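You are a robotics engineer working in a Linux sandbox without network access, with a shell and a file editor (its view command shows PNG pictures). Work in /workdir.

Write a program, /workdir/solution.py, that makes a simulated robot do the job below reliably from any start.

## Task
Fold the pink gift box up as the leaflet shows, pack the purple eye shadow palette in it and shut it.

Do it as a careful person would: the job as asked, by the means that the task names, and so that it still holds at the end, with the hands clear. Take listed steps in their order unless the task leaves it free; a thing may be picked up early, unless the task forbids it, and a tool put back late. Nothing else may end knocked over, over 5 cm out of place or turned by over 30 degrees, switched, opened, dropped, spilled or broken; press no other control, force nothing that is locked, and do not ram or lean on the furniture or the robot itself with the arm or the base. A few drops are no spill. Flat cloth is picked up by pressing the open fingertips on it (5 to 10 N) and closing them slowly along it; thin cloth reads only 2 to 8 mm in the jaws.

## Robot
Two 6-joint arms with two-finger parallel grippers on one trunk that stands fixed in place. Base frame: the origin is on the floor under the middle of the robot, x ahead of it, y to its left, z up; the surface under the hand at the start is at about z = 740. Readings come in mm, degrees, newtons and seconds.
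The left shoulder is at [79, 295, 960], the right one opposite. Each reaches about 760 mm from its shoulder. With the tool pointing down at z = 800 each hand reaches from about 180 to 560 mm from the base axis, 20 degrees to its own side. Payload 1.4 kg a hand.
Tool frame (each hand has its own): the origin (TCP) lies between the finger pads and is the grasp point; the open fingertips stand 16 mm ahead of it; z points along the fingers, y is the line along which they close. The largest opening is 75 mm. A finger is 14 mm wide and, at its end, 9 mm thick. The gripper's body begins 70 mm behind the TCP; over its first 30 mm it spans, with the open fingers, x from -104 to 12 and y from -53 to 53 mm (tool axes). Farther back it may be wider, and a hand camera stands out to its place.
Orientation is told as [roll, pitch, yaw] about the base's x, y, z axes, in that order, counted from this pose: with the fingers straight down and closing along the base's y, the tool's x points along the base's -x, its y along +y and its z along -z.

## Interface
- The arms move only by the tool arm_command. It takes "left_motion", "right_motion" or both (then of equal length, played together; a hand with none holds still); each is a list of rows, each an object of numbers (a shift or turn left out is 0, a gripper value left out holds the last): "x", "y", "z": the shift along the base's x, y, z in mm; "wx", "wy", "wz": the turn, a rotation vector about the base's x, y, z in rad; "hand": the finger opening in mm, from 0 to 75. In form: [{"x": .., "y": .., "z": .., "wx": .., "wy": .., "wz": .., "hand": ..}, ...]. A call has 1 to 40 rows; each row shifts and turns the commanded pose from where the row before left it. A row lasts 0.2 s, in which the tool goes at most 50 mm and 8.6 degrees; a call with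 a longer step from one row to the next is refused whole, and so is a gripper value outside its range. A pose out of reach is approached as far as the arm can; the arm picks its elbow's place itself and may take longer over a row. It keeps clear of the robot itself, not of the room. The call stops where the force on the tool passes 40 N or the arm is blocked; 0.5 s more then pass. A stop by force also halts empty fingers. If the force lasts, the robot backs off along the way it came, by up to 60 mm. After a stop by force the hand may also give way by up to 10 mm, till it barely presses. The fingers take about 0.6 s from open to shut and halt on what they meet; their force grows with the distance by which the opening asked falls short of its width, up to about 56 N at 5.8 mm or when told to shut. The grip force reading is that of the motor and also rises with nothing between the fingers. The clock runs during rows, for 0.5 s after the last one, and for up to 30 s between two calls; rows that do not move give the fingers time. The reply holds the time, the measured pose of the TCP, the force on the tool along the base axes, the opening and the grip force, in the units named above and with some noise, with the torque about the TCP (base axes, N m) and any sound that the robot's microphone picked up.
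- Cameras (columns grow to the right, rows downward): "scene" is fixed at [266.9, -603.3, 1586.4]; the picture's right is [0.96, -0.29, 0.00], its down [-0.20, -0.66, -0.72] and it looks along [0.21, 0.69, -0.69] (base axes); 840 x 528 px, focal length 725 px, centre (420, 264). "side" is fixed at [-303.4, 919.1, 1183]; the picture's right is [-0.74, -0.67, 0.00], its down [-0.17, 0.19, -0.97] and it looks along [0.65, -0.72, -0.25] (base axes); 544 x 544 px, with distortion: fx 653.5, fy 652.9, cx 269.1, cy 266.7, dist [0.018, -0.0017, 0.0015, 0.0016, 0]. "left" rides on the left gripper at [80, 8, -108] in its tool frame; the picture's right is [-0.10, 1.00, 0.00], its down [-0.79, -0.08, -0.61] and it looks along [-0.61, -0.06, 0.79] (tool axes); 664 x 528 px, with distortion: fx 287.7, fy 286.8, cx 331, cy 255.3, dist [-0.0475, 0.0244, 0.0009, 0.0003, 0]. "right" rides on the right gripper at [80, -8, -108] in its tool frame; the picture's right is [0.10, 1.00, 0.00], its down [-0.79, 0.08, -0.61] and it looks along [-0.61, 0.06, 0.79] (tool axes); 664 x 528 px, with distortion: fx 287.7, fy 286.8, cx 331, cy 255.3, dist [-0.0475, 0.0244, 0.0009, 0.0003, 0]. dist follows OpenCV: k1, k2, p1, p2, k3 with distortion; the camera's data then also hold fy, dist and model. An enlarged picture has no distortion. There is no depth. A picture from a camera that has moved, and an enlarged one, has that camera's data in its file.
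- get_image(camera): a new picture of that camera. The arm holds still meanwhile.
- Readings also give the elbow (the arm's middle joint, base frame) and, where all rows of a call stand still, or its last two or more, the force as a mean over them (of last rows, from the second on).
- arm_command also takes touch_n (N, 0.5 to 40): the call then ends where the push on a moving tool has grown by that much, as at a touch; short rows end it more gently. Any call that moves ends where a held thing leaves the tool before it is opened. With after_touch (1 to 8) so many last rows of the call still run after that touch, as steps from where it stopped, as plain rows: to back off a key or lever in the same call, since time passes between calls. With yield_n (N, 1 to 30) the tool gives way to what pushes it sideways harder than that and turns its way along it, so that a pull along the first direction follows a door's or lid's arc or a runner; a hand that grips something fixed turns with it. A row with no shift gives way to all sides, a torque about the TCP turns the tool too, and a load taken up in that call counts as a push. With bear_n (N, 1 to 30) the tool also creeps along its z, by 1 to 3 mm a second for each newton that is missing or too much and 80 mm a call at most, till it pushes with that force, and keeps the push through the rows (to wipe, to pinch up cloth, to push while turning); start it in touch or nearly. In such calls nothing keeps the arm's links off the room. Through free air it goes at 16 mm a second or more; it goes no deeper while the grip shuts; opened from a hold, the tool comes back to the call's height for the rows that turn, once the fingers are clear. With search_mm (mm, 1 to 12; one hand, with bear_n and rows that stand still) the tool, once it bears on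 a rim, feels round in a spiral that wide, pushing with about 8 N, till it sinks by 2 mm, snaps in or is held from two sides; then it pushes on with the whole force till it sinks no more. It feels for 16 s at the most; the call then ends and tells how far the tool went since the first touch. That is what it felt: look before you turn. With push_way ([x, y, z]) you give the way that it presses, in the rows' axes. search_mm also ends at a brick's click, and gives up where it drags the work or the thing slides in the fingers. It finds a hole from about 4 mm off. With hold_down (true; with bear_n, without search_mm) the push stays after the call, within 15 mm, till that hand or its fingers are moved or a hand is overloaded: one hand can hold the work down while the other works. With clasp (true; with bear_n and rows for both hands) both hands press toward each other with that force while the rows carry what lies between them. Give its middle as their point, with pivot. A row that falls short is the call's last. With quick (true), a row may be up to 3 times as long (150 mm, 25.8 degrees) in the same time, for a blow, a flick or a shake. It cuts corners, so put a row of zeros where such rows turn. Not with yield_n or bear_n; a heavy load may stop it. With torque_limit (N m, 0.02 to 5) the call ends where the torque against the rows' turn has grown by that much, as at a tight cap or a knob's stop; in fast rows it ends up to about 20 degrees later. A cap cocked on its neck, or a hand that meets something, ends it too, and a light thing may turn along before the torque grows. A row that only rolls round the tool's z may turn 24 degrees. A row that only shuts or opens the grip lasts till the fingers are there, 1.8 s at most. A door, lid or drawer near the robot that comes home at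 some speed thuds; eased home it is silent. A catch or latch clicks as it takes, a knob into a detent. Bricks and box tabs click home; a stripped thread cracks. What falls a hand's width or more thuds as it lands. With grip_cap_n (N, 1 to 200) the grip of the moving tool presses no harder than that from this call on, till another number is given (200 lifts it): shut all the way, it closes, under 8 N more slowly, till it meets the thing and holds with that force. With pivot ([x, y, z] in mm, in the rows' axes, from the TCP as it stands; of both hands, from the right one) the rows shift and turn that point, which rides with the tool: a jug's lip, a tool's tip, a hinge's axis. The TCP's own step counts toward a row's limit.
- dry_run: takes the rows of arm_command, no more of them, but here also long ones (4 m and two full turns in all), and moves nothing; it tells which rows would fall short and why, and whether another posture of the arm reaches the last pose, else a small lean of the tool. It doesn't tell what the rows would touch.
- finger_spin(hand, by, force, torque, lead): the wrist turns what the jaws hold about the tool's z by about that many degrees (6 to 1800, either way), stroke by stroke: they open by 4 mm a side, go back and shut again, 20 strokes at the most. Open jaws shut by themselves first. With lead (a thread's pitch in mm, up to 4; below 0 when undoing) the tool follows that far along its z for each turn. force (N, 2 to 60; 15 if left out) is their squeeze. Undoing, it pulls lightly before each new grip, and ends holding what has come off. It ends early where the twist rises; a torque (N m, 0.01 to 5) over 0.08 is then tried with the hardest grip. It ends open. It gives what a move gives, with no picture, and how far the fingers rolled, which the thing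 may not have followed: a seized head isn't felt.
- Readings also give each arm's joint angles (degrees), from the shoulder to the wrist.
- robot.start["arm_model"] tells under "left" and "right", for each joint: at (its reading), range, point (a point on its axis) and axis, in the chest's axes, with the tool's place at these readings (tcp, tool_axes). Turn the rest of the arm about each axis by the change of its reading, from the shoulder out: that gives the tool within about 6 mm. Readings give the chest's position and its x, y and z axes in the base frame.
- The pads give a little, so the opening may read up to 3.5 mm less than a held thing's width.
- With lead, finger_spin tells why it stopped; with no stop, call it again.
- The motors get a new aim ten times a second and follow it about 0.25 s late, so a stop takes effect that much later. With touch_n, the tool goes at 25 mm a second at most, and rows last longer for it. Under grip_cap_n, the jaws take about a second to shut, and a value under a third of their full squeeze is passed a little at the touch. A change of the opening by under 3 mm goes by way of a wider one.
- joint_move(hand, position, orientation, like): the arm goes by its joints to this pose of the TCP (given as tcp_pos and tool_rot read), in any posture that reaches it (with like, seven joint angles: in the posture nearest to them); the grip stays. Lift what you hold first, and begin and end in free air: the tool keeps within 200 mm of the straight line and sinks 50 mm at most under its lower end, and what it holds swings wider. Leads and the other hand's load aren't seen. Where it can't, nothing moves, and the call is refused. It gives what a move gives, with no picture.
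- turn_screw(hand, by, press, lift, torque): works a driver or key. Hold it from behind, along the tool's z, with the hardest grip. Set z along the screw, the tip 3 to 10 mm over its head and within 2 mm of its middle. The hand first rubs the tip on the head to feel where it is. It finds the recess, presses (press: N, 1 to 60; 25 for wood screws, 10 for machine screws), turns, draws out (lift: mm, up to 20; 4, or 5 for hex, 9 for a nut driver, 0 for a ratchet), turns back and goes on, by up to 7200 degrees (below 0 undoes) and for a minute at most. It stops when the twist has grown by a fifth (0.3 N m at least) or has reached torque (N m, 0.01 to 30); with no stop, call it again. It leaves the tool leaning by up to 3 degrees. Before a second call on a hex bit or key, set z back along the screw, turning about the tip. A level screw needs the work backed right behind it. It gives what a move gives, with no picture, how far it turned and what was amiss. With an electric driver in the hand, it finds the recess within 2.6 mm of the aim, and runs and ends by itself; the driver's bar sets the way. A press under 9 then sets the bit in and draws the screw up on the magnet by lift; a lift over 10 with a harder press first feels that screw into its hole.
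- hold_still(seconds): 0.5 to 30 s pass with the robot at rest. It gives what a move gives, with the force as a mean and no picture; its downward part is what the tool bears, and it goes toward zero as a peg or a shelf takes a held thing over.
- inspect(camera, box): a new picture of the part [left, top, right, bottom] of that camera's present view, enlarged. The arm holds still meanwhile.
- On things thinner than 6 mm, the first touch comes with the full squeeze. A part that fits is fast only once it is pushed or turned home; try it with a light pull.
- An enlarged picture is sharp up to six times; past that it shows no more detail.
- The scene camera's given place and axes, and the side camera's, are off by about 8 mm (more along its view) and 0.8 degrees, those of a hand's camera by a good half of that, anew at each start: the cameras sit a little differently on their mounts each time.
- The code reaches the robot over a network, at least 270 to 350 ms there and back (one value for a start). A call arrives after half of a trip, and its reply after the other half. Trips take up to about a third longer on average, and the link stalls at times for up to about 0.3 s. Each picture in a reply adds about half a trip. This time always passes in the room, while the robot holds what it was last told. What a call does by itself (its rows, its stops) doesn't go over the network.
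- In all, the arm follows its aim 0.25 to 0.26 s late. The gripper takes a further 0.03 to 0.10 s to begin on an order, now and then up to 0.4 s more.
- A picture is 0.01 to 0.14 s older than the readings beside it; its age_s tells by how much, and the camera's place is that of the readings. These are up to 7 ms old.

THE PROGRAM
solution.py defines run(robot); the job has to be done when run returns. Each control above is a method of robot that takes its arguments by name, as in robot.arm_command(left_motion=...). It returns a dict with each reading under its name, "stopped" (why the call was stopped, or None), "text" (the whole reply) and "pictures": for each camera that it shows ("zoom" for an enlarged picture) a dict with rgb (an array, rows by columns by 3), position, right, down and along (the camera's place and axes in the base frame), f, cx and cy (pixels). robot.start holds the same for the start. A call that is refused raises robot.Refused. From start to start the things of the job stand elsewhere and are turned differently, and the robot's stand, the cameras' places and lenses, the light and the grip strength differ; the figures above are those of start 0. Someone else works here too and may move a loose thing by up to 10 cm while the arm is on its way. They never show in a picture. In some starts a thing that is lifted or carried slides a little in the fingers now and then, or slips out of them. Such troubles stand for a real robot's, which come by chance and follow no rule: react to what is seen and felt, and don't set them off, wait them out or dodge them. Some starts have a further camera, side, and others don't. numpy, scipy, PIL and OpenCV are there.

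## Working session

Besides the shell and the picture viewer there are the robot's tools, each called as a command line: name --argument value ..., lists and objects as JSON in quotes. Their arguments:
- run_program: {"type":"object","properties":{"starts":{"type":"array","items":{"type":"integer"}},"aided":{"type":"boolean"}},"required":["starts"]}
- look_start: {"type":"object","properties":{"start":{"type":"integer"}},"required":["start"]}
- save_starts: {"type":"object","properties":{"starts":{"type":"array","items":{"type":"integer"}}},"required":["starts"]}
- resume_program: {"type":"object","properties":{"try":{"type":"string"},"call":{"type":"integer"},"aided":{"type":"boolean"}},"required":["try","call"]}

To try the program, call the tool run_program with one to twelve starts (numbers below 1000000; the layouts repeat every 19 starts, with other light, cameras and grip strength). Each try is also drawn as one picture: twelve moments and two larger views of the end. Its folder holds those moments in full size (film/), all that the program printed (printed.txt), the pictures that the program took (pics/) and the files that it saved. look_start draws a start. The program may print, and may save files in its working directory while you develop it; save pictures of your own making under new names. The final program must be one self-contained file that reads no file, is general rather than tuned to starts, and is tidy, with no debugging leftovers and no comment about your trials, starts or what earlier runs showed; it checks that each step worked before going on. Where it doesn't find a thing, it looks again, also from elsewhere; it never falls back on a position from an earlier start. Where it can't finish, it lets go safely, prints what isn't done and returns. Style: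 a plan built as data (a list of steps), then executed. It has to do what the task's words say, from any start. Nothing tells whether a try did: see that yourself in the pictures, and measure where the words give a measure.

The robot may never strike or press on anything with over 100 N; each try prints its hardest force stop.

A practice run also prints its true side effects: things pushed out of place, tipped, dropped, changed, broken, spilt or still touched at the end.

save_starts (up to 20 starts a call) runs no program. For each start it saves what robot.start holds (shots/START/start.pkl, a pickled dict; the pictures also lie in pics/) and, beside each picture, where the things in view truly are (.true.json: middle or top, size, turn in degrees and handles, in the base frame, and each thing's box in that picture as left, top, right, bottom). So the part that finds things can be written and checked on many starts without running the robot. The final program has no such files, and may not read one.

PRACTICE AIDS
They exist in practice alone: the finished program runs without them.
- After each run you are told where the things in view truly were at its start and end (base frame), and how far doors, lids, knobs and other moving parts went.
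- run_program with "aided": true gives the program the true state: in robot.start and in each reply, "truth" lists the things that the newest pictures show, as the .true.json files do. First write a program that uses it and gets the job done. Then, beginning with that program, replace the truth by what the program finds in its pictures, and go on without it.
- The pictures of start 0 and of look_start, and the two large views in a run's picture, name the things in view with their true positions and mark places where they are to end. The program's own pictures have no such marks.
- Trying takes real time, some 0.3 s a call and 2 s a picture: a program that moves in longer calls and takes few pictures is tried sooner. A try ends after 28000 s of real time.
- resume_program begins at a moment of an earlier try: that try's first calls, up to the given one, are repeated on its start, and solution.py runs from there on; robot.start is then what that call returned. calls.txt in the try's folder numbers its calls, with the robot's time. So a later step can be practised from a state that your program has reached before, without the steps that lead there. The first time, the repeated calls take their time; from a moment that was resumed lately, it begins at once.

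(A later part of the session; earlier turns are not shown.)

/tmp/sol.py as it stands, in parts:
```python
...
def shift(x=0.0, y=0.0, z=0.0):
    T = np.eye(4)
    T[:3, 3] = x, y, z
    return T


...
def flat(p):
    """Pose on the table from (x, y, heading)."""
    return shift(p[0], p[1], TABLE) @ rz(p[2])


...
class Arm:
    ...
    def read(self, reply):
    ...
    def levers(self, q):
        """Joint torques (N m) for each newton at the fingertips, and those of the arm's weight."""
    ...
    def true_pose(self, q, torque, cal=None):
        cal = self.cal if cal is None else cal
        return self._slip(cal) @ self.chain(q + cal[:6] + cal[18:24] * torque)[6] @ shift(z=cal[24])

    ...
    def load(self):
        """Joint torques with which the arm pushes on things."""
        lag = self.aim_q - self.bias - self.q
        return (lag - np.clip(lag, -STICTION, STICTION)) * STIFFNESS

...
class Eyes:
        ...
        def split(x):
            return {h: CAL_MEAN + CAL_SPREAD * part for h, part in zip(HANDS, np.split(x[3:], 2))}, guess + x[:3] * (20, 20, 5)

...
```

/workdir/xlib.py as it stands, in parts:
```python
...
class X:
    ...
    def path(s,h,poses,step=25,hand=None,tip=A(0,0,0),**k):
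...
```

```bash
cd /workdir; cat /tmp/ro2.py; cat /tmp/an.py; grep -n -A14 "step roll" runs/057_start168/say.txt | head -40 | cut -c1-200; grep -n -A14 "step roll" runs/057_start161/say.txt | head -18 | cut -c1-200
```

```text
import glob,os,re,sys,pickle
for d in sorted(glob.glob('/workdir/runs/05[457]*_start*')):
    L=open(d+'/say.txt').read().split('\n'); log=pickle.load(open(d+'/log.pkl','rb'))
    i=[k for k,l in enumerate(L) if 'step roll' in l]
    if not i: continue
    seg=L[i[0]:i[0]+15]; cu=[int(l.split()[0]) for l in seg if ' curl ' in l]
    fits=[re.search(r'q [\d.]+ \[(.*?)\]',l)[1].split() for l in ([l for l in L[:i[0]] if 'FIT' in l][-1],[l for l in L[i[0]:] if 'FIT' in l][0])]
    f=lambda a:'%3.0f %3.0f %2.0f e%3.0f/%3.0f s%2.0f'%tuple(a.get(n,-1) for n in('inner','top','front','fearL','fearR','sideR'))
    print(os.path.basename(d)[-3:],' | '.join(f(log[c][2])+' w%.0f g%.0f'%(log[c][1]['right_grip_width'],log[c][1]['right_grasp_force']) for c in (cu[1],cu[2]-1,cu[2])),'moved %.0f'%(float(fits[1][1])-float(fits[0][1])))
import pickle,sys
L=pickle.load(open('/workdir/runs/%s/log.pkl'%sys.argv[1],'rb')); names=sys.argv[4:]; last=None
for c in range(int(sys.argv[2]),int(sys.argv[3])):
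    if c not in L: continue
    a=L[c][2]; row=[a.get(n) for n in names]
    if all(r is None for r in row): continue
    if last is None or any(r is not None and (l is None or abs(r-l)>1.5) for r,l in zip(row,last)): print(c,L[c][0],dict(zip(names,row)))
    last=[l if r is None else r for r,l in zip(row,last or row)]
84:318 step roll the front wall over the ears and click it home
85-   325 curl [-9.  0. 41.] tilt -52 F [-5. -0. -1.] w 40.1 g 1 inner=18.9 fL=95.6 fR=98.0 sL=78.2 sR=76.7 top=53.7 front=84.8
86-   326 curl [-15.   1.  39.] tilt -17 F [  0.  -1. -12.] w 33.7 g 1 inner=33.6 fL=97.1 fR=105.1 sL=84.8 sR=85.7 top=63.7 front=90.9
87-   329 curl [-5. -1.  2.] tilt 1 F [0. 0. 0.] w 30.3 g 2 inner=106.9 fL=89.4 fR=89.4 sL=86.4 sR=86.4 top=41.3 front=88.1
88-   330 clinch [-7. -1.  2.] tilt -0 F [0. 0. 2.] w 20.6 g 1 inner=110.5 top=53.1 front=89.1
89-   331 clinch [-4. -2.  2.] tilt -0 F [0. 0. 3.] w 11.4 g 2 inner=118.0 top=58.1 front=90.3
90-   332 clinch [-3. -2.  2.] tilt 0 F [0. 0. 3.] w 12.8 g 2 inner=114.2 top=60.0 front=89.9
91-   333 clinch [-3. -2.  2.] tilt 0 F [0. 0. 3.] w 8.4 g 40 inner=117.9 top=61.7 front=90.5
92-   334 clinch [-3. -2.  2.] tilt -0 F [0. 0. 3.] w 9.1 g 17 inner=116.1 top=63.6 front=90.4
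93-   335 clinch [-3. -2.  2.] tilt -0 F [0. 0. 3.] w 8.2 g 40 inner=115.8 top=64.0 front=90.3
94-   336 clinch [-3. -2.  2.] tilt -0 F [0. 0. 3.] w 8.5 g 16 inner=115.9 top=63.8 front=90.3
95-   337 clinch [-5. -2.  4.] tilt -0 F [0. 0. 3.] w 12.9 g 1 inner=112.3 top=61.6 front=89.8
96-   FIT 343 t=973 q 0.99 [373.  46.  -4.] err [-1.8  1.5 -0.3] front 49/51, top 56/35, inner 46/68
97:343 step roll the front wall over the ears and click it home
98-   348 curl [-9. -1. 40.] tilt -51 F [-4. -0.  1.] w 40.1 g 1 inner=67.4 fL=88.1 fR=88.1 sL=79.7 sR=79.6 top=34.1 front=83.8
99-   349 curl [-15.  -1.  31.] tilt -20 F [-4.  0. -2.] w 33.4 g 3 inner=84.2 fL=93.2 fR=93.2 sL=81.7 sR=81.7 top=31.7 front=90.6
100-   352 curl [-35.   3.  34.] tilt -20 F [0. 0. 0.] w 31.1 g 7 inner=87.1 fL=88.1 fR=88.1 sL=87.2 sR=87.2 top=35.7 front=77.0
101-   353 harder [-39.   3.  30.] tilt -16 F [0. 0. 0.] w 29.8 g 1 inner=90.5 fL=88.8 fR=88.8 sL=89.3 sR=89.3 top=40.1 front=79.3
102-   354 harder [-16.   2.   1.] tilt -0 F [  2.  -1. -14.] w 30.0 g 1 inner=103.3 fL=89.4 fR=89.4 sL=88.6 sR=88.6 top=54.5 front=87.8
103-   355 clinch [-16.   1.   2.] tilt -1 F [0. 0. 0.] w 20.3 g 2 inner=107.5 top=55.7 front=88.9
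104-   356 clinch [-1. -1.  3.] tilt 1 F [-0.  0.  2.] w 13.0 g 1 inner=114.3 top=59.9 front=89.9
105-   357 clinch [ 2. -0.  3.] tilt 1 F [-0.  0.  2.] w 12.1 g 1 inner=114.5 top=60.3 front=90.0
106-   358 clinch [ 3. -0.  3.] tilt 1 F [-0. -0.  2.] w 8.3 g 37 inner=117.7 top=61.9 front=90.5
107-   359 clinch [2. 1. 4.] tilt 1 F [-0. -0.  1.] w 8.8 g 14 inner=116.7 top=63.0 front=90.4
108-   360 clinch [2. 1. 5.] tilt 1 F [-1. -0.  1.] w 8.4 g 36 inner=116.7 top=62.9 front=90.4
109-   361 clinch [2. 1. 5.] tilt 1 F [-1. -0.  1.] w 8.7 g 15 inner=116.2 top=63.4 front=90.4
110-   362 clinch [1. 1. 5.] tilt 1 F [-1. -0.  1.] w 12.7 g 1 inner=112.6 top=61.8 front=89.8
111-   FIT 368 t=1043 q 0.98 [372.  37.  -4.] err [-2.2  2.  -0.4] front 49/52, top 56/35, inner 47/68
112:368 step roll the front wall over the ears and click it home
113-   374 curl [-10.  -2.  40.] tilt -52 F [-3. -0.  0.] w 40.2 g 2 inner=67.3 fL=89.2 fR=89.2 sL=79.7 sR=79.6 top=33.7 front=86.6
114-375 TROUBLE a move was stopped
115-   FIT 383 t=1087 q 0.98 [374.  52.  -4.] err [-0.8  0.6 -0.2] front 49/52, top 55/33, inner 44/68
116:383 step roll the front wall over the ears and click it home
117-   389 curl [-10.  -1.  40.] tilt -52 F [-4. -0. -0.] w 40.2 g 2 inner=66.8 fL=88.4 fR=88.4 sL=79.3 sR=79.3 top=33.2 front=85.4
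118-   390 curl [-16.  -1.  35.] tilt -21 F [-4.  0. -5.] w 33.9 g 2 inner=76.9 fL=94.1 fR=94.1 sL=80.4 sR=80.4 top=29.0 front=91.1
119-   393 curl [-28.   7.  18.] tilt -4 F [ 2. -1. -8.] w 29.7 g 2 inner=101.7 fL=89.3 fR=89.3 sL=84.5 sR=84.5 top=41.2 front=88.4
120-   394 clinch [-19.   5.  14.] tilt -2 F [0. 0. 0.] w 20.3 g 2 inner=108.7 top=51.8 front=89.0
121-   395 clinch [-8.  3. 10.] tilt -1 F [ 0. -0. -2.] w 11.9 g 4 inner=114.8 top=59.7 front=89.9
122-   396 clinch [-4.  2.  7.] tilt -0 F [ 0. -0. -0.] w 12.8 g 2 inner=112.3 top=61.6 front=89.8
123-   397 clinch [-4.  1.  7.] tilt -0 F [ 0. -0. -0.] w 8.0 g 40 inner=116.3 top=63.4 front=90.4
92:347 step roll the front wall over the ears and click it home
93-   352 curl [-8. -1. 42.] tilt -52 F [-6. -0. -1.] w 40.0 g 1 inner=16.3 fL=98.6 fR=100.3 sL=78.2 sR=77.1 top=53.9 front=87.0
94-   353 curl [-6.  1. 22.] tilt -14 F [ 1. -1. -7.] w 33.5 g 1 inner=38.5 fL=89.7 fR=89.6 sL=90.0 sR=90.0 top=97.6 front=87.9
95-   356 curl [-8. -0.  6.] tilt 0 F [0. 0. 0.] w 30.9 g 2 inner=65.1 fL=89.4 fR=89.4 sL=88.8 sR=88.7 top=85.4 front=87.7
96-   357 clinch [-9. -1.  5.] tilt -0 F [0. 0. 1.] w 21.5 g 9 inner=74.7 top=87.8 front=88.4
97-   358 clinch [-7. -1.  4.] tilt -0 F [0. 0. 0.] w 12.8 g 0 inner=108.1 top=70.2 front=89.6
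98-   359 clinch [-3.  1.  4.] tilt 0 F [0. 0. 1.] w 9.1 g 7 inner=107.1 top=73.1 front=89.8
99-   360 clinch [-2.  0.  4.] tilt 0 F [0. 0. 1.] w 8.7 g 32 inner=107.2 top=73.1 front=89.8
100-   361 clinch [-1.  2.  5.] tilt 0 F [-0. -0.  1.] w 8.8 g 32 inner=100.4 top=80.1 front=89.6
101-   NOTE 362 ['heard: click, click']
102-   362 clinch [-1.  1.  7.] tilt 0 F [-0. -0.  0.] w 8.5 g 39 inner=99.9 top=80.6 front=89.6
103-   363 clinch [-3.  1.  7.] tilt 0 F [0. 0. 0.] w 12.7 g 0 inner=97.6 top=81.3 front=89.4
104-   364 clinch [-5.  3.  9.] tilt -0 F [-0. -0. -1.] w 12.9 g 0 inner=97.2 top=81.7 front=89.4
105-   FIT 370 t=1026 q 0.99 [374.  56.  -4.] err [0.9 2.7 1. ] front 88/89, top 88/82, inner 89/97, fearR 82/90, fearL 83/90
106:370 step roll the front wall over the ears and click it home
107-   375 press [-7.  3. 45.] tilt -1 F [  0.  -1. -24.] w 0.0 g 44 inner=89.4 top=89.6 front=89.5
108-   FIT 380 t=1053 q 0.99 [374.  55.  -4.] err [1.  2.2 1. ] front 89/89, inner 89/89
109-380 step crease the left wing
```

```bash
cd /workdir; cat > /tmp/ro3.py <<'E'
import glob,os,re,sys,pickle
sys.path.insert(0,'/workdir')
from job import *
np.set_printoptions(suppress=True,precision=0,linewidth=200)
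for d in sorted(glob.glob('/workdir/runs/0[5-9]*_start*')):
    if int(os.path.basename(d)[:3])<int(sys.argv[1]) or not os.path.exists(d+'/say.txt'): continue
    L=open(d+'/say.txt').read().split('\n'); log=pickle.load(open(d+'/log.pkl','rb'))
    i=[k for k,l in enumerate(L) if 'step roll' in l]
    if not i: continue
    st=pickle.load(open(d+'/states.pkl','rb')); c0=int(L[i[0]].split()[0]); a,e,T,j,_=pickle.loads(st[c0])
    arm=Arm.__new__(Arm); arm.__dict__.update(a['right'])
    H=flat(e['box'])@shift(0,-56.6,0.5)@rz(-90)
    seg=L[i[0]:i[0]+15]; cu=[int(l.split()[0]) for l in seg if ' curl ' in l]
    if len(cu)<3: continue
    out=[]
    for c in (cu[1],cu[2]-2,cu[2]-1,cu[2]):
        r=log[c][1]; arm.read(r); P=inv(H)@arm.true_pose(arm.q,arm.levers(arm.q)[1]); an=log[c][2]
        out.append('%3.0f %3.0f t%3.0f w%2.0f (%3.0f %3.0f %2.0f e%3.0f)'%(P[0,3],P[2,3],np.degrees(np.arcsin(P[0,2])),r['right_grip_width'],*[an.get(n,-1) for n in('inner','top','front','fearR')]))
    print(os.path.basename(d)[-3:],' | '.join(out),str(log[cu[2]][1]['stopped'])[:30],'dt %.1f'%(log[cu[2]][1]['clock']-log[cu[2]-1][1]['clock']))
E
python /tmp/ro3.py 54
```

```text
103 -13  39 t-16 w34 ( 32  62 91 e108) | -13  38 t-15 w34 ( 32  64 91 e108) |  -8  22 t-13 w34 ( 36  97 88 e 90) |  -9   2 t  1 w31 ( 52  97 89 e 90) None dt 2.8
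108 -12  40 t-16 w34 ( 27  64 91 e109) | -12  40 t-15 w34 ( 27  65 91 e109) |  -7  27 t-14 w33 ( 29  96 87 e 90) |  -5   4 t  2 w34 ( 50  97 88 e 90) None dt 3.0
114 -13  39 t-16 w34 ( 29  66 91 e107) | -13  38 t-16 w34 ( 30  66 91 e106) |   1  22 t-12 w33 ( 33  97 88 e 89) |  -2   3 t  2 w31 ( 55  98 89 e 90) None dt 2.8
116 -11  34 t-16 w34 ( 32  72 91 e101) |  -5  26 t-14 w33 ( 31  95 87 e 90) |  -5  26 t-14 w33 ( 31  97 88 e 90) |  -1   2 t  2 w30 ( 55  98 89 e 90) None dt 2.9
117 -12  39 t-17 w33 ( 24  68 91 e110) | -12  39 t-17 w33 ( 24  69 91 e110) |  -3  23 t-14 w33 ( 29  97 88 e 90) |  -3   2 t  1 w30 ( 53  97 91 e 90) None dt 3.3
118 -12  40 t-16 w34 ( 19  69 92 e111) | -12  40 t-16 w34 ( 19  71 91 e111) | -10  32 t-15 w33 ( 19  90 89 e101) | -12  32 t -1 w30 ( 27  89 89 e 99) None dt 3.0
119 -12  38 t-16 w34 ( 19  73 91 e108) | -11  38 t-16 w34 ( 19  75 91 e109) |  -7  28 t-14 w33 ( 26  96 87 e 93) |  -5   2 t  1 w30 ( 54  98 88 e 90) None dt 2.9
120 -12  36 t-16 w34 ( 40  63 88 e 98) | -12  35 t-16 w34 ( 40  66 87 e 96) |  -5  25 t-14 w34 ( 39  90 87 e 89) |  -7   8 t  0 w30 ( 54  98 88 e 90) None dt 2.9
121 -14  35 t-16 w34 ( 38  64 91 e103) |  -9  27 t-15 w34 ( 34  89 87 e 89) |  -5  18 t-14 w34 ( 38  97 88 e 90) |  -7   2 t  1 w31 ( 52  96 90 e 90) None dt 2.9
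123 -11  33 t-15 w33 ( 35  72 90 e102) | -10  32 t-15 w33 ( 36  74 90 e100) |  -3  23 t-13 w33 ( 37  90 87 e 89) |  -4   2 t  1 w31 ( 52  96 91 e 90) None dt 3.4
124 -13  39 t-16 w34 ( 23  66 92 e112) | -12  39 t-16 w34 ( 23  67 92 e112) | -12  38 t-16 w34 ( 23  70 92 e111) | -15  39 t -2 w30 ( 24  75 92 e111) None dt 2.9
125 -12  37 t-16 w34 ( 34  64 91 e104) | -12  37 t-16 w34 ( 34  66 91 e104) |  -1  18 t-12 w33 ( 40  97 88 e 90) |  -7   3 t  1 w31 ( 52  96 90 e 90) None dt 3.4
126 -13  37 t-16 w34 ( 28  71 88 e103) | -13  37 t-16 w34 ( 28  72 88 e103) |  -7  27 t-14 w34 ( 34  90 86 e 89) |  -2   2 t  2 w30 ( 55  97 89 e 90) None dt 2.9
128 -12  39 t-16 w33 ( 23  69 91 e109) | -12  39 t-16 w33 ( 23  70 91 e110) |  -6  25 t-14 w33 ( 31  97 88 e 89) |  -6   2 t  1 w30 ( 54  98 88 e 90) None dt 2.8
129 -12  38 t-16 w34 ( 32  62 91 e106) | -13  38 t-16 w34 ( 33  62 91 e106) |  -1  22 t-13 w34 ( 34  94 87 e 89) |   1   8 t  2 w30 ( 54  98 89 e 90) None dt 2.9
131 -12  33 t-16 w34 ( 20  83 90 e104) | -11  33 t-15 w34 ( 21  84 89 e103) |  -8  28 t-14 w33 ( 26  94 87 e 92) |  -6   2 t  2 w30 ( 55  98 88 e 90) None dt 2.9
152 -12  38 t-16 w34 ( 22  72 91 e109) | -12  38 t-16 w34 ( 22  73 91 e109) |  -6  24 t-14 w34 ( 32  97 88 e 89) |  -6   2 t  1 w30 ( 54  98 88 e 90) None dt 2.9
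154 -15  39 t-16 w34 ( 24  69 91 e111) | -15  38 t-16 w34 ( 24  69 91 e111) |  -6  22 t-13 w34 ( 33  97 88 e 89) |  -6   3 t  1 w30 ( 52  97 89 e 90) None dt 2.9
155 -12  40 t-16 w34 ( 31  63 91 e107) | -12  39 t-16 w34 ( 31  64 91 e107) |  -1  22 t-13 w34 ( 34  94 87 e 90) |   0   3 t  2 w30 ( 54  98 89 e 90) None dt 2.9
156 -13  36 t-16 w33 ( 32  68 91 e106) | -12  35 t-15 w33 ( 32  70 91 e105) |  -7  26 t-14 w34 ( 37  91 87 e 89) |  -8   2 t  1 w30 ( 55  97 88 e 90) None dt 2.9
161  -5  22 t-13 w34 ( 38  98 88 e 90) |  -4  22 t-13 w34 ( 39  98 88 e 90) |  -5  22 t-13 w34 ( 39  98 88 e 90) |  -8   7 t  0 w31 ( 65  85 88 e 89) stopped in row 10 (right hand) dt 3.9
165 -13  37 t-16 w34 ( 33  67 91 e104) |  -8  23 t-14 w34 ( 36  97 88 e 90) |  -8  23 t-14 w33 ( 36  98 89 e 90) | -11   2 t  0 w30 ( 53  97 89 e 90) None dt 2.8
168 -12  37 t-16 w34 ( 34  64 91 e105) | -12  36 t-16 w34 ( 34  65 91 e105) |   1  17 t-12 w33 ( 42  97 88 e 90) |  -5   3 t  1 w30 (107  41 88 e 89) stopped in row 10 (right hand) dt 3.0
170 -11  39 t-16 w34 ( 20  73 91 e110) | -11  38 t-16 w34 ( 21  73 91 e110) |  -6  28 t-15 w34 ( 29  94 87 e 92) |   0   3 t  2 w30 ( 55  98 89 e 90) None dt 2.8
```

```bash
cd /workdir; python - <<'E'
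import pickle
for d,c in (('057_start168',329),('057_start161',356)):
    log=pickle.load(open('runs/%s/log.pkl'%d,'rb')); print(log[c][1]['text']); print(log[c-1][1]['text']);print()
E
grep -n "^32[6-9]\b" runs/057_start168/calls.txt | cut -c1-1800; ls runs/057_start168 runs/057_start168/film
```

```text
clock: 938.6
left_tcp_pos: [384.6, 154.3, 800.5]
left_tool_rot: [-25.4, -3.3, -8.4]
left_ft_force: [0.0, 0.5, 0.5]
left_moment: [0.01, 0.05, 0.0]
left_grip_width: 0.1
left_grasp_force: 44.0
left_joint angles: [12.3, 34.6, 0.0, 105.9, 34.4, 64.9, 4.3]
left_elbow: [225.8, 263.7, 1178.1]
right_tcp_pos: [370.9, -5.8, 763.6]
right_tool_rot: [-2.1, 2.3, -8.5]
right_ft_force: [1.4, 1.8, -0.8]
right_moment: [0.0, 0.03, 0.03]
right_grip_width: 30.3
right_grasp_force: 2.1
right_joint angles: [39.0, 56.3, 0.0, 71.9, 54.9, 89.7, 47.4]
right_elbow: [248.1, -149.4, 1105.9]
right joints allow a turn about the tool's z of: [70.0, -170.0]
chest position: [-0.1, 0.0, 960.1]
chest axes: [[1.0, 0.0, 0.0], [0.0, 1.0, 0.0], [0.0, 0.0, 1.0]]
stopped in row 10 (right hand): the held thing left the tool; the commanded pose is now the measured one
clock: 935.6
left_tcp_pos: [384.6, 154.4, 800.8]
left_tool_rot: [-25.3, -3.3, -8.4]
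left_ft_force: [0.4, 0.3, -0.2]
left_moment: [0.03, -0.05, 0.03]
left_grip_width: 0.1
left_grasp_force: 45.3
left_joint angles: [12.2, 34.5, 0.0, 105.9, 34.5, 64.9, 4.2]
left_elbow: [226.3, 265.1, 1179.1]
right_tcp_pos: [369.7, -15.1, 775.7]
right_tool_rot: [11.2, 2.8, -8.6]
right_ft_force: [-0.9, 0.2, 5.0]
right_moment: [0.11, -0.01, 0.01]
right_grip_width: 33.4
right_grasp_force: 0.3
right_joint angles: [34.5, 46.2, 0.0, 89.3, 38.8, 79.9, 43.9]
right_elbow: [234.2, -182.4, 1141.1]
left joints allow a turn about the tool's z of: [120.0, -120.0]
chest position: [-0.1, 0.0, 960.1]
chest axes: [[1.0, 0.0, 0.0], [0.0, 1.0, 0.0], [0.0, 0.0, 1.0]]

clock: 999.1
left_tcp_pos: [375.2, 166.0, 804.0]
left_tool_rot: [-26.5, 3.4, -3.6]
left_ft_force: [-1.3, -0.1, 0.7]
left_moment: [0.01, -0.05, -0.01]
left_grip_width: 0.1
left_grasp_force: 42.2
left_joint angles: [9.7, 36.0, 0.0, 104.2, 40.2, 63.3, 6.8]
left_elbow: [232.6, 271.7, 1174.8]
right_tcp_pos: [362.3, 3.9, 764.5]
right_tool_rot: [0.3, 2.4, -2.9]
right_ft_force: [1.3, 0.0, 0.9]
right_moment: [0.02, 0.02, -0.01]
right_grip_width: 30.9
right_grasp_force: 2.0
right_joint angles: [40.4, 55.4, 0.0, 73.5, 52.7, 88.1, 43.3]
right_elbow: [243.8, -144.2, 1109.8]
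right joints allow a turn about the tool's z of: [70.0, -170.0]
chest position: [-0.0, -0.0, 959.9]
chest axes: [[1.0, 0.0, 0.0], [0.0, 1.0, 0.0], [0.0, 0.0, 1.0]]
stops so far: 2, the hardest at 40 N
stopped in row 10 (right hand): the held thing left the tool; the commanded pose is now the measured one
clock: 995.2
left_tcp_pos: [375.3, 166.1, 804.3]
left_tool_rot: [-26.5, 3.4, -3.5]
left_ft_force: [2.1, -1.1, -0.1]
left_moment: [0.03, -0.01, 0.0]
left_grip_width: 0.1
left_grasp_force: 41.9
left_joint angles: [9.6, 35.9, 0.0, 104.2, 40.2, 63.3, 6.8]
left_elbow: [233.1, 269.9, 1171.8]
right_tcp_pos: [361.9, -2.9, 778.6]
right_tool_rot: [14.1, 1.8, -3.1]
right_ft_force: [0.5, 2.0, 4.7]
right_moment: [0.11, 0.0, 0.01]
right_grip_width: 33.5
right_grasp_force: 1.2
right_joint angles: [36.1, 45.3, 0.0, 90.6, 36.5, 78.0, 40.2]
right_elbow: [228.5, -180.9, 1149.1]
left joints allow a turn about the tool's z of: [130.0, -110.0]
chest position: [-0.1, -0.0, 959.9]
chest axes: [[1.0, 0.0, 0.0001], [0.0, 1.0, 0.0], [-0.0001, 0.0, 1.0]]
stops so far: 2, the hardest at 40 N

326:326 930.4 s arm_command
327:327 933.1 s arm_command
328:328 935.6 s arm_command
329:329 938.6 s arm_command
runs/057_start168:
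calls.txt
film
film.png
lens.pkl
log.pkl
looks.pkl
pics
printed.txt
say.txt
solution.py
states.pkl

runs/057_start168/film:
00_0s.png
01_40s.png
02_99s.png
03_191s.png
04_321s.png
05_511s.png
06_755s.png
07_941s.png
08_1164s.png
09_1512s.png
10_1866s.png
11_2234s.png
```

```bash
cd /workdir; cat > /tmp/pos.py <<'E'
import sys,pickle
sys.path.insert(0,'/workdir')
from job import *
np.set_printoptions(suppress=True,precision=0,linewidth=220)
d='/workdir/runs/'+sys.argv[1]; c0,c1=int(sys.argv[2]),int(sys.argv[3]); names=sys.argv[4:]
log=pickle.load(open(d+'/log.pkl','rb')); st=pickle.load(open(d+'/states.pkl','rb'))
a,e,T,j,_=pickle.loads(st[max(k for k in st if k<=c0)]); arms={}
for h in HANDS: arms[h]=Arm.__new__(Arm); arms[h].__dict__.update(a[h])
B=flat(e['box'])
for c in range(c0,c1):
    n,r,an=log[c]
    if 'left_tcp_pos' not in r: continue
    out=[]
    for h,arm in arms.items():
        arm.read(r); P=inv(B)@arm.true_pose(arm.q,arm.levers(arm.q)[1]); out.append('%s%s z%s x%s w%.0f F%s'%(h[0],P[:3,3],(P[:3,2]*100),(P[:3,0]*10),r[h+'_grip_width'],np.array(r[h+'_ft_force'])))
    print(c,n[:3],*out,[an.get(k) for k in names],str(r.get('stopped') or '')[:70])
E
python /tmp/pos.py 057_start161 296 308 bearL bearR front; python /tmp/pos.py 057_start161 348 357 bearL bearR front inner top;  python /tmp/pos.py 057_start168 320 330 bearL bearR front inner top
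```

```text
296 arm l[ 1. -0. 13.] z[ -0. -43. -90.] x[-10.  -0.   0.] w0 F[-1. -0.  1.] r[  43. -362.  264.] z[ -1.  37. -93.] x[ 0. -9. -4.] w75 F[-0.  0.  0.] [91.3, 89.7, 0.0] 
297 arm l[ 0. -0. 12.] z[ -0. -43. -90.] x[-10.  -0.   0.] w0 F[-0. -1.  1.] r[   1. -147.   29.] z[ -1.  76. -64.] x[-10.   0.   0.] w53 F[-1. -1.  3.] [91.3, 89.7, 0.0] 
298 arm l[ 0. -0. 12.] z[ -0. -43. -90.] x[-10.  -0.   0.] w0 F[-0.  0. -0.] r[   0. -145.   35.] z[ -0.  77. -64.] x[-10.   0.   0.] w53 F[ 2.  1. -3.] [91.3, 89.7, 0.0] 
299 arm l[ 0. -0. 12.] z[ -0. -43. -90.] x[-10.  -0.   0.] w0 F[ 0. -0.  0.] r[   1. -146.   30.] z[ -0.  77. -64.] x[-10.  -0.   0.] w53 F[ 0.  0. -1.] [91.3, 89.7, 0.0] 
300 arm l[ 0. -0. 12.] z[ -0. -43. -90.] x[-10.  -0.   0.] w0 F[-0.  1.  0.] r[  -1. -145.   32.] z[ -1.  77. -64.] x[-10.  -0.   0.] w53 F[ 0. -0. -2.] [91.3, 89.7, 0.0] 
301 arm l[1. 3. 1.] z[  1. -42. -91.] x[-10.  -0.  -0.] w0 F[ 1. -1. 22.] r[   0. -145.   28.] z[ -1.  77. -64.] x[-10.   0.   0.] w53 F[-4. -8. 12.] [91.3, 89.7, 0.0] 
302 arm l[-1. -4.  8.] z[ -0. -44. -90.] x[-10.  -0.   0.] w0 F[2. 1. 0.] r[   4. -128.   29.] z[ -2.  77. -64.] x[-10.   0.   1.] w54 F[-3. -2.  2.] [91.3, 89.7, 0.4] stopped in row 5 (right hand): the force on the tool passed its limit 
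303 arm l[ 3. -6. 10.] z[  1. -45. -89.] x[-10.  -0.  -0.] w22 F[ 1. -1.  5.] r[   4. -128.   29.] z[ -2.  77. -64.] x[-10.   0.   1.] w54 F[ 0. -0. -0.] [91.2, 89.6, 0.2] 
304 arm l[ 2. 18. 37.] z[  1. -43. -90.] x[-10.   0.  -0.] w22 F[ 1. -1. -2.] r[   4. -128.   29.] z[ -2.  77. -64.] x[-10.   0.   1.] w54 F[1. 0. 1.] [91.2, 83.9, 0.2] 
305 arm l[ 2. 18. 37.] z[  1. -43. -90.] x[-10.   0.  -0.] w22 F[ 0.  0. -1.] r[   6. -124.   37.] z[ -2.  79. -61.] x[-10.   0.   0.] w74 F[-2. -1.  3.] [91.2, 83.9, 0.2] 
306 arm l[ 2. 18. 37.] z[  1. -43. -90.] x[-10.   0.  -0.] w22 F[ 0.  0. -0.] r[   7. -157.   54.] z[ -1.  77. -64.] x[-10.   0.   0.] w75 F[ 0. -0. -2.] [91.2, 83.9, 0.2] 
307 arm l[ 2. 18. 37.] z[  1. -43. -90.] x[-10.   0.  -0.] w22 F[ 1. -0. -1.] r[  43. -366.  271.] z[ -1.  37. -93.] x[ 0. -9. -4.] w75 F[ 1. -1.  0.] [91.2, 83.9, 0.2] 
348 arm l[-54. 277. 246.] z[  6. -17. -98.] x[-2. 10. -2.] w75 F[-0.  0.  1.] r[   0. -117.   44.] z[ -0.  79. -62.] x[-10.   0.   0.] w40 F[ 2.  1. -0.] [91.2, 83.9, 35.0, 12.1, 57.9] 
349 arm l[-54. 277. 246.] z[  6. -17. -98.] x[-2. 10. -2.] w75 F[-0. -1.  1.] r[  -0. -117.   42.] z[  0.  79. -61.] x[-10.   0.   0.] w40 F[1. 0. 2.] [91.2, 83.9, 35.0, 12.1, 57.9] 
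350 arm l[-4.  7. 12.] z[ -0. -41. -91.] x[-10.  -0.   0.] w0 F[-3.  2.  3.] r[  -1. -116.   42.] z[ -0.  79. -61.] x[-10.  -0.   0.] w40 F[ 0. -0.  1.] [91.2, 83.9, 35.0, 12.1, 57.9] 
351 arm l[-4.  9.  1.] z[ -0. -39. -92.] x[-10.  -0.   0.] w0 F[-0.  0. 24.] r[  -1. -116.   42.] z[ -0.  79. -61.] x[-10.  -0.   0.] w40 F[-0. -0.  1.] [91.2, 83.0, 35.1, 12.1, 57.8] 
352 arm l[-4.  8.  1.] z[ -1. -39. -92.] x[-10.  -0.   0.] w0 F[-1.  4. 24.] r[ -1. -47.  44.] z[ -0.  79. -61.] x[-10.  -0.   0.] w40 F[-2. -5.  1.] [91.2, 82.9, 87.0, 16.3, 53.9] 
353 arm l[-3.  9.  1.] z[ -0. -39. -92.] x[-10.  -0.   0.] w0 F[-0. -0. 24.] r[  0. -52.  23.] z[  0.  23. -97.] x[-10.   0.  -0.] w34 F[4. 3. 3.] [91.1, 75.0, 87.9, 38.5, 97.6] 
354 arm l[-3.  6.  6.] z[ -1. -41. -91.] x[-10.  -0.   0.] w0 F[0. 1. 1.] r[ -0. -52.  22.] z[ -0.  23. -97.] x[-10.   0.   0.] w34 F[1. 2. 4.] [91.1, 75.0, 87.9, 38.6, 97.8] 
355 arm l[ -0. 104.  46.] z[  0. -41. -91.] x[-10.  -0.   0.] w0 F[ 2. -1. -0.] r[ -0. -52.  22.] z[ -0.  23. -97.] x[-10.   0.   0.] w34 F[0. 2. 5.] [91.1, 75.0, 87.9, 38.7, 97.8] 
356 arm l[ -1. 104.  45.] z[ -0. -41. -91.] x[-10.  -0.   0.] w0 F[-1. -0.  1.] r[ -0. -48.   7.] z[  -1.   -1. -100.] x[-10.  -0.   0.] w31 F[1. 0. 1.] [90.8, 75.1, 87.7, 65.1, 85.4] stopped in row 10 (right hand): the held thing left the tool; the comm
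320 arm l[-56. 274. 245.] z[  4. -16. -99.] x[-3. 10. -2.] w75 F[ 0. -1. -0.] r[  -2. -116.   41.] z[ -1.  79. -62.] x[-10.  -0.   0.] w40 F[ 2. -1. -2.] [90.8, 89.7, 37.7, 13.1, 53.8] 
321 arm l[-56. 274. 245.] z[  4. -16. -99.] x[-3. 10. -2.] w75 F[-1. -0.  0.] r[   2. -116.   41.] z[  0.  79. -61.] x[-10.   0.  -0.] w40 F[ 1.  0. -1.] [90.8, 89.7, 37.7, 13.1, 53.8] 
322 arm l[-56. 274. 245.] z[  4. -16. -99.] x[-3. 10. -2.] w75 F[ 1. -0. -1.] r[  -2. -116.   40.] z[ -0.  79. -62.] x[-10.   0.   0.] w40 F[-2. -0.  0.] [90.8, 89.7, 37.7, 13.1, 53.8] 
323 arm l[ 0.  2. 12.] z[ -1. -42. -91.] x[-10.   0.   0.] w0 F[ 1. -1.  1.] r[  -3. -116.   40.] z[ -1.  79. -62.] x[-10.   0.   0.] w40 F[-0. -1. -0.] [90.8, 89.7, 37.7, 13.1, 53.8] 
324 arm l[-2.  5.  0.] z[ -1. -41. -91.] x[-10.   0.   0.] w0 F[ 2. -0. 23.] r[  -3. -116.   40.] z[ -1.  79. -62.] x[-10.   0.   0.] w40 F[ 0. -0.  0.] [90.8, 89.7, 37.7, 13.1, 53.8] 
325 arm l[-2.  3.  0.] z[ -1. -41. -91.] x[-10.   0.   0.] w0 F[-1.  3. 22.] r[  0. -46.  43.] z[  0.  79. -62.] x[-10.  -0.  -0.] w40 F[-1. -5.  2.] [90.8, 89.7, 84.8, 18.9, 53.7] 
326 arm l[-1.  5.  0.] z[ -1. -41. -91.] x[-10.   0.   0.] w0 F[-0. -1. 22.] r[  1. -44.  38.] z[ -0.  28. -96.] x[-10.  -0.   0.] w34 F[-2. -1. 10.] [90.8, 89.7, 90.9, 33.6, 63.7] 
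327 arm l[-2.  1.  6.] z[ -1. -42. -91.] x[-10.  -0.   0.] w0 F[-4.  2.  2.] r[  0. -45.  37.] z[ -0.  28. -96.] x[-10.  -0.   0.] w34 F[-1. -0. 10.] [90.8, 89.7, 90.8, 34.1, 64.9] 
328 arm l[ -1. 103.  48.] z[ -1. -43. -91.] x[-10.   0.   0.] w0 F[ 0.  0. -0.] r[ -0. -57.  17.] z[  0.  21. -98.] x[-10.   0.   0.] w33 F[-1.  0.  5.] [90.7, 89.5, 88.0, 41.9, 97.2] 
329 arm l[ -1. 102.  47.] z[ -1. -43. -90.] x[-10.   0.   0.] w0 F[0. 0. 0.] r[ -1. -51.   4.] z[  -0.   -2. -100.] x[-10.   0.   0.] w30 F[ 1.  2. -1.] [90.5, 89.3, 88.1, 106.9, 41.3] stopped in row 10 (right hand): the held thing left the tool; the comm
```

```bash
cd /workdir; cat > /tmp/res.py <<'E'
import sys,pickle,glob
sys.path.insert(0,'/workdir')
from job import *
np.set_printoptions(suppress=True,precision=2,linewidth=220)
def series(d):
    log=pickle.load(open(d+'/log.pkl','rb')); st=pickle.load(open(d+'/states.pkl','rb')); last=0
    for c in sorted(st):
        a=pickle.loads(st[c])[0]; stops=[k for k in range(last+1,c+1) if log[k][1].get('stopped')]; last=c
        yield c,{h:a[h]['q']-(a[h]['aim_q']-a[h]['drag']-a[h]['bias']) for h in HANDS},stops,a
if len(sys.argv)>1:
    for c,r,stops,a in series('/workdir/runs/'+sys.argv[1]): print(c,r['left'],r['right'],stops)
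else:
    for d in sorted(glob.glob('/workdir/runs/05[457]*_start*')):
        R=[r for c,r,s,a in series(d)]
        print(d[-12:],*[np.array([r[h] for r in R[3:]]).std(0) for h in HANDS],*[np.abs(np.array([r[h] for r in R[3:]])).max(0) for h in HANDS])
E
python /tmp/res.py 057_start161; python /tmp/res.py
```

```text
3 [-0.03 -0.22  0.12  0.07  0.14 -0.18] [-0.    0.31 -0.19 -0.08 -0.29  0.1 ] []
13 [-0.34 -0.32  0.39 -0.19 -0.07 -0.24] [-0.03  0.17 -0.2  -0.14 -0.31  0.12] []
23 [-0.26 -0.27  0.15  0.16  0.04 -0.05] [-0.01  0.2  -0.27 -0.08 -0.32  0.09] []
83 [-0.29 -0.22  0.14  0.17  0.03 -0.12] [-0.42 -0.07 -0.2   0.55 -0.03 -0.22] []
86 [-0.29 -0.22  0.14  0.17  0.03 -0.12] [-0.42 -0.07 -0.2   0.55 -0.03 -0.22] []
107 [-0.17 -0.25  0.04  0.31  0.02 -0.09] [ 0.51 -0.26  0.78 -0.76  0.03  0.67] []
117 [-0.1   0.36 -0.12 -0.05 -0.06 -0.32] [ 0.52 -0.3   0.92 -0.86  0.03  0.69] [113]
127 [-0.55  0.22 -0.17 -0.19 -0.28 -0.66] [ 0.51 -0.25  0.87 -0.75  0.01  0.66] []
137 [-0.4  -0.25  0.7  -0.62 -0.48 -0.63] [ 0.45 -0.26  0.88 -0.77  0.02  0.7 ] []
148 [-0.16  0.04  0.4  -0.09 -0.26 -0.22] [ 0.83 -0.3   1.28 -1.29 -0.06  0.73] []
160 [-0.37  0.15  0.3  -0.39 -0.07 -0.5 ] [ 0.64 -0.09  0.42 -0.36  0.31  0.58] []
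170 [-0.47 -0.49  0.86 -0.24 -0.17 -0.4 ] [ 0.67 -0.08  0.38 -0.34  0.26  0.56] []
180 [-0.21  0.14 -0.37  0.16 -0.18 -0.36] [ 0.72 -0.07  0.37 -0.32  0.31  0.56] []
190 [-0.27  0.45 -0.32  0.12 -0.22 -0.14] [ 0.72 -0.07  0.37 -0.32  0.31  0.61] []
202 [-0.3   0.86 -1.24  0.58 -0.07 -0.12] [ 0.33 -0.26  0.82 -0.63 -0.09  0.47] []
216 [-0.27  0.05 -0.57  0.32  0.01 -0.13] [ 0.33 -0.34  1.25 -0.77 -0.02  0.48] []
230 [-0.45  0.25 -0.78  0.5  -0.17 -0.49] [ 0.56 -0.29  1.07 -0.95  0.12  0.87] []
241 [-0.21  0.02 -0.58  0.6  -0.28 -0.25] [ 0.22 -0.14  0.56 -0.41 -0.01  0.44] []
252 [-0.08  0.04 -0.7   0.73  0.03 -0.31] [ 0.5   0.21  0.27 -0.7   0.38  0.62] []
264 [-0.58 -0.1  -0.03  0.37 -0.16 -0.29] [ 0.39  0.01  0.81 -1.01 -0.03  0.16] []
274 [-0.36  0.36 -0.11  0.03 -0.21 -0.43] [ 0.23 -0.03  0.73 -1.04 -0.    0.19] [269]
284 [-0.46  0.36 -0.37  0.2  -0.05 -0.63] [ 0.23 -0.03  0.76 -1.07 -0.    0.19] []
295 [ 0.39  0.13  0.03 -0.09  0.    0.55] [ 0.42  0.1   1.29 -1.5   0.01  0.28] []
310 [ 0.21 -1.38  1.62 -1.32 -0.14 -0.11] [-0.48  0.3  -0.58  0.73 -0.08 -0.74] [302]
322 [ 0.64 -1.49  1.55 -0.92  0.11  0.3 ] [-0.3   0.4  -0.46  0.43 -0.18 -0.65] []
334 [ 0.77 -0.97  0.94 -0.58  0.02  0.7 ] [-0.37 -0.22 -0.    0.76 -0.09 -0.75] []
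347 [ 0.83 -1.06  0.95 -0.59  0.01  0.71] [-0.27  0.08  0.12  0.18  0.01 -0.15] []
370 [-0.07 -1.37  2.73 -2.41 -0.34 -0.48] [ 0.02  0.53 -0.76  0.71 -0.11 -0.03] [356, 358]
380 [-0.07 -1.41  2.59 -2.43 -0.35 -0.45] [ 0.21  0.18 -0.35  0.14 -0.1   0.35] []
390 [ 0.12 -0.87  1.43 -1.63 -0.09 -0.39] [ 0.19  0.2  -0.29  0.24 -0.12  0.34] []
400 [ 0.25 -1.17  2.2  -2.07  0.06  0.  ] [ 0.2   0.13 -0.24  0.26 -0.12  0.36] []
410 [ 0.21 -1.04  1.9  -2.3   0.04 -0.09] [ 0.2   0.11 -0.22  0.26 -0.17  0.36] []
420 [ 0.3  -0.96  1.87 -2.13  0.2   0.13] [ 0.19  0.1  -0.22  0.28 -0.17  0.35] []
430 [ 0.57 -1.19  2.49 -2.48 -0.05 -0.1 ] [ 0.21  0.1  -0.22  0.27 -0.17  0.36] []
440 [ 0.71 -0.64  1.72 -2.37 -0.01  0.27] [ 0.17  0.08 -0.2   0.27 -0.22  0.28] []
450 [ 0.92 -0.93  2.41 -2.71  0.04  0.49] [ 0.12  0.08 -0.21  0.28 -0.22  0.28] []
460 [ 0.83 -0.94  2.49 -2.51 -0.1   0.52] [ 0.14  0.02 -0.2   0.28 -0.22  0.29] []
470 [ 0.97 -0.36  1.12 -1.88 -0.05  0.5 ] [ 0.12  0.08 -0.21  0.28 -0.22  0.28] []
480 [ 0.94 -1.    2.05 -2.09  0.05  0.38] [ 0.11  0.08 -0.21  0.33 -0.22  0.27] []
489 [ 0.85 -1.16  2.4  -2.19  0.11  0.35] [ 0.12  0.08 -0.21  0.33 -0.22  0.28] []
499 [ 0.84 -0.94  2.4  -2.72 -0.06  0.5 ] [ 0.14  0.08 -0.21  0.33 -0.22  0.29] []
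509 [ 1.13 -0.92  2.57 -2.84  0.24  0.55] [ 0.12  0.08 -0.2   0.32 -0.27  0.28] []
519 [ 0.99 -0.47  1.63 -1.99  0.    0.95] [ 0.12  0.08 -0.2   0.32 -0.27  0.28] []
528 [-0.75 -0.16 -0.21  0.04  0.12 -0.82] [ 0.05  0.08 -0.2   0.33 -0.27  0.25] [524]
538 [ 0.05  0.04  0.35 -0.52  0.01 -0.01] [ 0.14  0.08 -0.2   0.31 -0.27  0.29] [531]
548 [-0.45 -0.89  1.03 -0.81 -0.16 -0.52] [ 0.14  0.08 -0.2   0.31 -0.27  0.29] [543]
558 [-0.55 -0.73  0.77 -0.61 -0.15 -0.8 ] [ 0.12  0.08 -0.2   0.32 -0.27  0.28] []
568 [-0.27 -0.18  0.12  0.    0.11 -0.12] [ 0.14  0.08 -0.2   0.31 -0.27  0.29] [561]
578 [-0.79  0.06 -0.06 -0.19 -0.18 -0.69] [ 0.12  0.08 -0.2   0.32 -0.27  0.28] []
588 [-0.5  -0.08 -0.26  0.18 -0.07 -0.81] [ 0.14  0.08 -0.2   0.31 -0.27  0.29] []
598 [-0.24 -0.07 -0.28  0.39 -0.08 -0.23] [ 0.12  0.08 -0.2   0.32 -0.27  0.28] []
610 [-0.26 -0.48 -0.06  0.27 -0.09 -0.33] [ 0.51  0.03  0.29 -0.21 -0.33  0.64] []
621 [-0.39 -0.26  0.28 -0.48 -0.1  -0.33] [ 0.69  0.5  -0.32 -0.04 -0.07  0.74] []
632 [-0.44 -0.29  0.42 -0.12 -0.07 -0.53] [ 0.09  0.25 -0.22  0.07 -0.07  0.4 ] []
635 [-0.44 -0.29  0.42 -0.12 -0.07 -0.53] [ 0.09  0.25 -0.22  0.07 -0.07  0.4 ] []
651 [-0.37 -0.32  0.36 -0.14 -0.08 -0.53] [-0.1  -0.01 -0.19  0.25 -0.1  -0.05] [645]
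670 [-0.37 -0.32  0.36 -0.14 -0.08 -0.53] [ 0.39 -0.18  0.27 -0.15  0.06  0.48] []
685 [-0.27 -0.08  0.81 -0.2   0.11 -0.6 ] [ 0.05 -0.1   0.15  0.01  0.1  -0.01] []
698 [-0.71 -0.38  0.92 -0.52 -0.11 -0.95] [-0.27 -0.37  0.12 -0.15 -0.1  -0.23] []
711 [-0.57 -0.64  1.1  -0.42 -0.16 -0.71] [-0.2  -0.21 -0.02 -0.12  0.   -0.17] []
724 [-0.59 -0.41  0.94 -0.43 -0.1  -1.13] [ 0.03  0.19 -0.68  0.47  0.11 -0.12] []
054_start103 [0.18 0.23 0.44 0.46 0.18 0.19] [0.57 0.25 0.23 0.27 0.19 0.62] [0.39 0.67 1.   1.17 0.52 0.48] [0.83 0.48 0.72 0.77 0.43 0.99]
054_start108 [0.15 0.4  0.46 0.38 0.18 0.24] [0.19 0.18 0.26 0.22 0.11 0.23] [0.4  1.05 1.31 0.72 0.5  0.5 ] [0.72 0.37 0.51 0.58 0.3  0.98]
054_start114 [0.18 0.47 0.49 0.63 0.09 0.13] [0.25 0.24 0.39 0.23 0.23 0.33] [0.41 1.34 1.48 1.5  0.24 0.31] [0.54 0.5  0.83 0.56 0.65 0.66]
054_start116 [0.23 0.37 0.46 0.32 0.16 0.29] [0.22 0.41 0.42 0.18 0.13 0.3 ] [0.57 0.79 1.14 0.73 0.4  0.7 ] [0.47 1.3  0.99 0.45 0.35 0.76]
054_start117 [0.21 0.33 0.51 0.41 0.17 0.24] [0.35 0.21 0.29 0.21 0.11 0.38] [0.52 1.2  1.58 1.12 0.36 0.96] [0.85 0.95 0.6  0.55 0.29 0.94]
054_start118 [0.16 0.15 0.22 0.21 0.17 0.28] [0.11 0.18 0.21 0.17 0.17 0.2 ] [0.44 0.36 0.46 0.66 0.38 0.74] [0.28 0.61 0.93 0.55 0.48 0.63]
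054_start119 [0.29 0.31 0.42 0.33 0.16 0.27] [0.23 0.17 0.22 0.2  0.24 0.31] [0.63 0.74 1.13 0.95 0.39 0.63] [0.57 0.61 0.75 0.67 0.54 0.68]
054_start120 [0.33 0.2  0.5  0.61 0.19 0.25] [0.21 0.21 0.3  0.28 0.17 0.26] [0.8  0.77 1.9  1.94 0.42 0.61] [0.48 0.48 0.74 0.82 0.48 0.6 ]
055_start121 [0.18 0.37 0.34 0.24 0.16 0.34] [0.22 0.24 0.58 0.41 0.11 0.18] [0.5  0.65 0.6  0.57 0.44 0.8 ] [0.42 0.7  1.23 1.11 0.27 0.55]
055_start123 [0.17 0.45 0.46 0.3  0.11 0.23] [0.23 0.15 0.34 0.32 0.15 0.4 ] [0.43 1.   0.97 0.67 0.32 0.61] [0.65 0.5  0.81 0.77 0.36 1.12]
055_start124 [0.23 0.24 0.3  0.34 0.16 0.26] [0.18 0.25 0.27 0.23 0.13 0.23] [0.53 0.64 0.77 1.15 0.4  0.75] [0.56 0.71 0.63 0.76 0.29 0.51]
055_start125 [0.33 0.38 0.43 0.34 0.14 0.31] [0.18 0.47 0.56 0.4  0.15 0.27] [0.72 1.04 1.2  0.93 0.51 0.79] [0.42 1.04 1.41 0.98 0.35 0.56]
055_start126 [0.1  0.54 0.48 0.28 0.18 0.24] [0.11 0.31 0.5  0.45 0.12 0.17] [0.32 1.12 1.24 1.19 0.33 0.67] [0.35 0.66 0.91 0.83 0.36 0.5 ]
055_start128 [0.19 0.26 0.45 0.4  0.13 0.2 ] [0.17 0.19 0.36 0.34 0.18 0.2 ] [0.48 0.85 1.47 0.99 0.35 0.57] [0.35 0.49 0.92 0.84 0.48 0.65]
055_start129 [0.23 0.47 0.6  0.46 0.16 0.28] [0.15 0.27 0.37 0.28 0.14 0.22] [0.66 0.95 1.15 0.93 0.46 1.01] [0.43 0.61 1.21 0.93 0.28 0.72]
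055_start131 [0.13 0.22 0.47 0.37 0.21 0.25] [0.16 0.34 0.54 0.52 0.13 0.33] [0.42 0.56 1.31 0.85 0.52 0.6 ] [0.35 0.76 1.08 1.09 0.3  0.8 ]
057_start152 [0.38 0.28 0.35 0.29 0.16 0.45] [0.18 0.28 0.47 0.36 0.17 0.14] [0.8  0.78 1.29 0.74 0.31 0.78] [0.66 0.83 1.11 0.72 0.36 0.6 ]
057_start154 [0.2  0.72 0.71 0.61 0.2  0.19] [0.2  0.18 0.27 0.33 0.28 0.3 ] [0.56 1.59 2.44 2.1  0.51 0.59] [0.47 0.48 0.95 1.16 0.59 0.63]
057_start155 [0.26 0.24 0.52 0.49 0.23 0.39] [0.2  0.11 0.18 0.22 0.12 0.15] [0.5  0.66 1.25 0.91 0.42 0.75] [0.49 0.35 0.65 0.52 0.42 0.52]
057_start156 [0.18 0.33 0.55 0.38 0.18 0.23] [0.17 0.4  0.61 0.36 0.12 0.16] [0.55 0.77 1.23 1.22 0.4  0.69] [0.54 1.13 1.2  0.89 0.3  0.6 ]
057_start161 [0.53 0.54 1.03 1.06 0.13 0.46] [0.3  0.19 0.51 0.55 0.17 0.34] [1.13 1.49 2.73 2.84 0.48 1.13] [0.83 0.53 1.29 1.5  0.38 0.87]
057_start165 [0.16 0.26 0.33 0.3  0.17 0.25] [0.21 0.3  0.66 0.55 0.14 0.25] [0.39 0.9  0.81 0.72 0.48 0.69] [0.87 0.7  1.14 0.92 0.42 1.14]
057_start168 [0.56 0.29 1.51 2.06 0.37 0.79] [0.17 0.22 0.5  0.37 0.22 0.27] [1.22 1.08 4.42 6.19 1.02 3.09] [0.38 0.65 1.27 1.08 0.78 0.71]
057_start170 [0.46 0.27 0.34 0.36 0.43 0.36] [0.12 0.19 0.47 0.36 0.15 0.13] [1.29 0.71 0.66 0.86 0.91 1.16] [0.31 0.49 0.93 1.15 0.34 0.53]
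```

```bash
cd /workdir; grep -n "step\|move \[" runs/057_start161/say.txt | cut -c1-90 | head -70; cat /tmp/rp.py
```

```text
3:3 step slide the blank to the middle
6:13 step slide the blank to the middle
9:23 step measure the arms
14:86 step put the palette aside
22:107 step fold the first side up
27:117 step fold the first side up
31:127 step fold the first side up
34:137 move [382. 113.  45.]
36:148 move [382. 113.  45.]
38:160 step fold the left side up
42:170 step fold the left side up
46:180 step fold the left side up
49:190 move [336.  46.  19.]
51:202 step turn the left front ear in
55:216 step turn the right front ear in
59:230 move [370. 108. -13.]
61:241 step turn the left back ear in
65:252 step turn the right back ear in
69:264 step lift the inner wall
73:274 step lift the inner wall
77:284 move [370. 108. -13.]
79:295 step raise the front wall
83:310 step raise the front wall
86:322 move [376.  50.  -5.]
88:334 step crease the top of the front wall
92:347 step roll the front wall over the ears and click it home
106:370 step roll the front wall over the ears and click it home
109:380 step crease the left wing
113:390 step crease the left wing
117:400 step crease the left wing
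121:410 step crease the left wing
125:420 step crease the left wing
129:430 step crease the left wing
133:440 step crease the left wing
137:450 step crease the left wing
141:460 step crease the left wing
144:470 step crease the left wing
147:480 step crease the right wing
151:489 step crease the right wing
155:499 step crease the right wing
159:509 step crease the right wing
163:519 step crease the right wing
168:528 step crease the right wing
173:538 step crease the right wing
178:548 step crease the right wing
181:558 step crease the flap
186:568 step crease the flap
190:578 step crease the flap
194:588 step crease the flap
197:598 step raise the back wall
200:610 step stand the back wall up
203:621 step stand the back wall up
208:635 step pack the palette
214:651 step pack the palette
221:670 step shut the lid
226:685 step shut the lid
231:698 step shut the lid
236:711 step shut the lid
import sys; sys.path.insert(0,'/workdir')
from ghost import *
import glob
CALS=[]
for f in sorted(glob.glob('/workdir/runs/050_*/states.pkl')+glob.glob('/workdir/runs/047_*/states.pkl')):
    st=pickle.load(open(f,'rb')); a=pickle.loads(st[max(st)])[0]; CALS.append({h:a[h]['cal'] for h in HANDS})
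class G2(G):
    def pinch(s,hand,T,opening): s.used=hand[0]; s.go(hand,Way(T))
def mk(box,ang,cal):
    b=Ghost(R0()); b.least=(99,''); b.w=2; e=Eyes(b); e.box=vec(*box); e.angles.update(ang); j=G2(b,e)
    for h in HANDS: b.arms[h].cal=cal[h]; b.arms[h].goal=REST[h]
    return j
def seq(j,goal):
    out=[]
    for n in range(8):
        if j.at(goal): return True,out
        try: j.repose(goal)
        except Trouble as x: return False,out+[str(x)]
        j.eyes.box[2]=wrap(j.eyes.box[2]); out.append((j.used,*j.eyes.box.round().astype(int).tolist()))
        for h in HANDS: j.arms[h].goal=REST[h]
    return False,out
if __name__=='__main__':
    rs=np.random.RandomState(0); bad=0; ns=[]
    for yaw in range(-180,180,int(sys.argv[1])):
      for k in range(int(sys.argv[2])):
        mid=CENTRE+rs.uniform(-20,20,2); y=yaw+rs.uniform(-5,5); box=np.r_[mid-(rz(y)[:2,:2]@MIDDLE[:2]),y]
        j=mk(box,{},CALS[rs.randint(len(CALS))]); side=j.far_side(); j.eyes.angles[side]=rs.uniform(76,88)
        ok,out=seq(j,FOR_SIDES); ns.append(len(out))
        if not ok or k==0 and len(sys.argv)>3: print(ok,box.round(),side,out)
        bad+=not ok
    print(bad,len(ns),np.bincount(ns))
```

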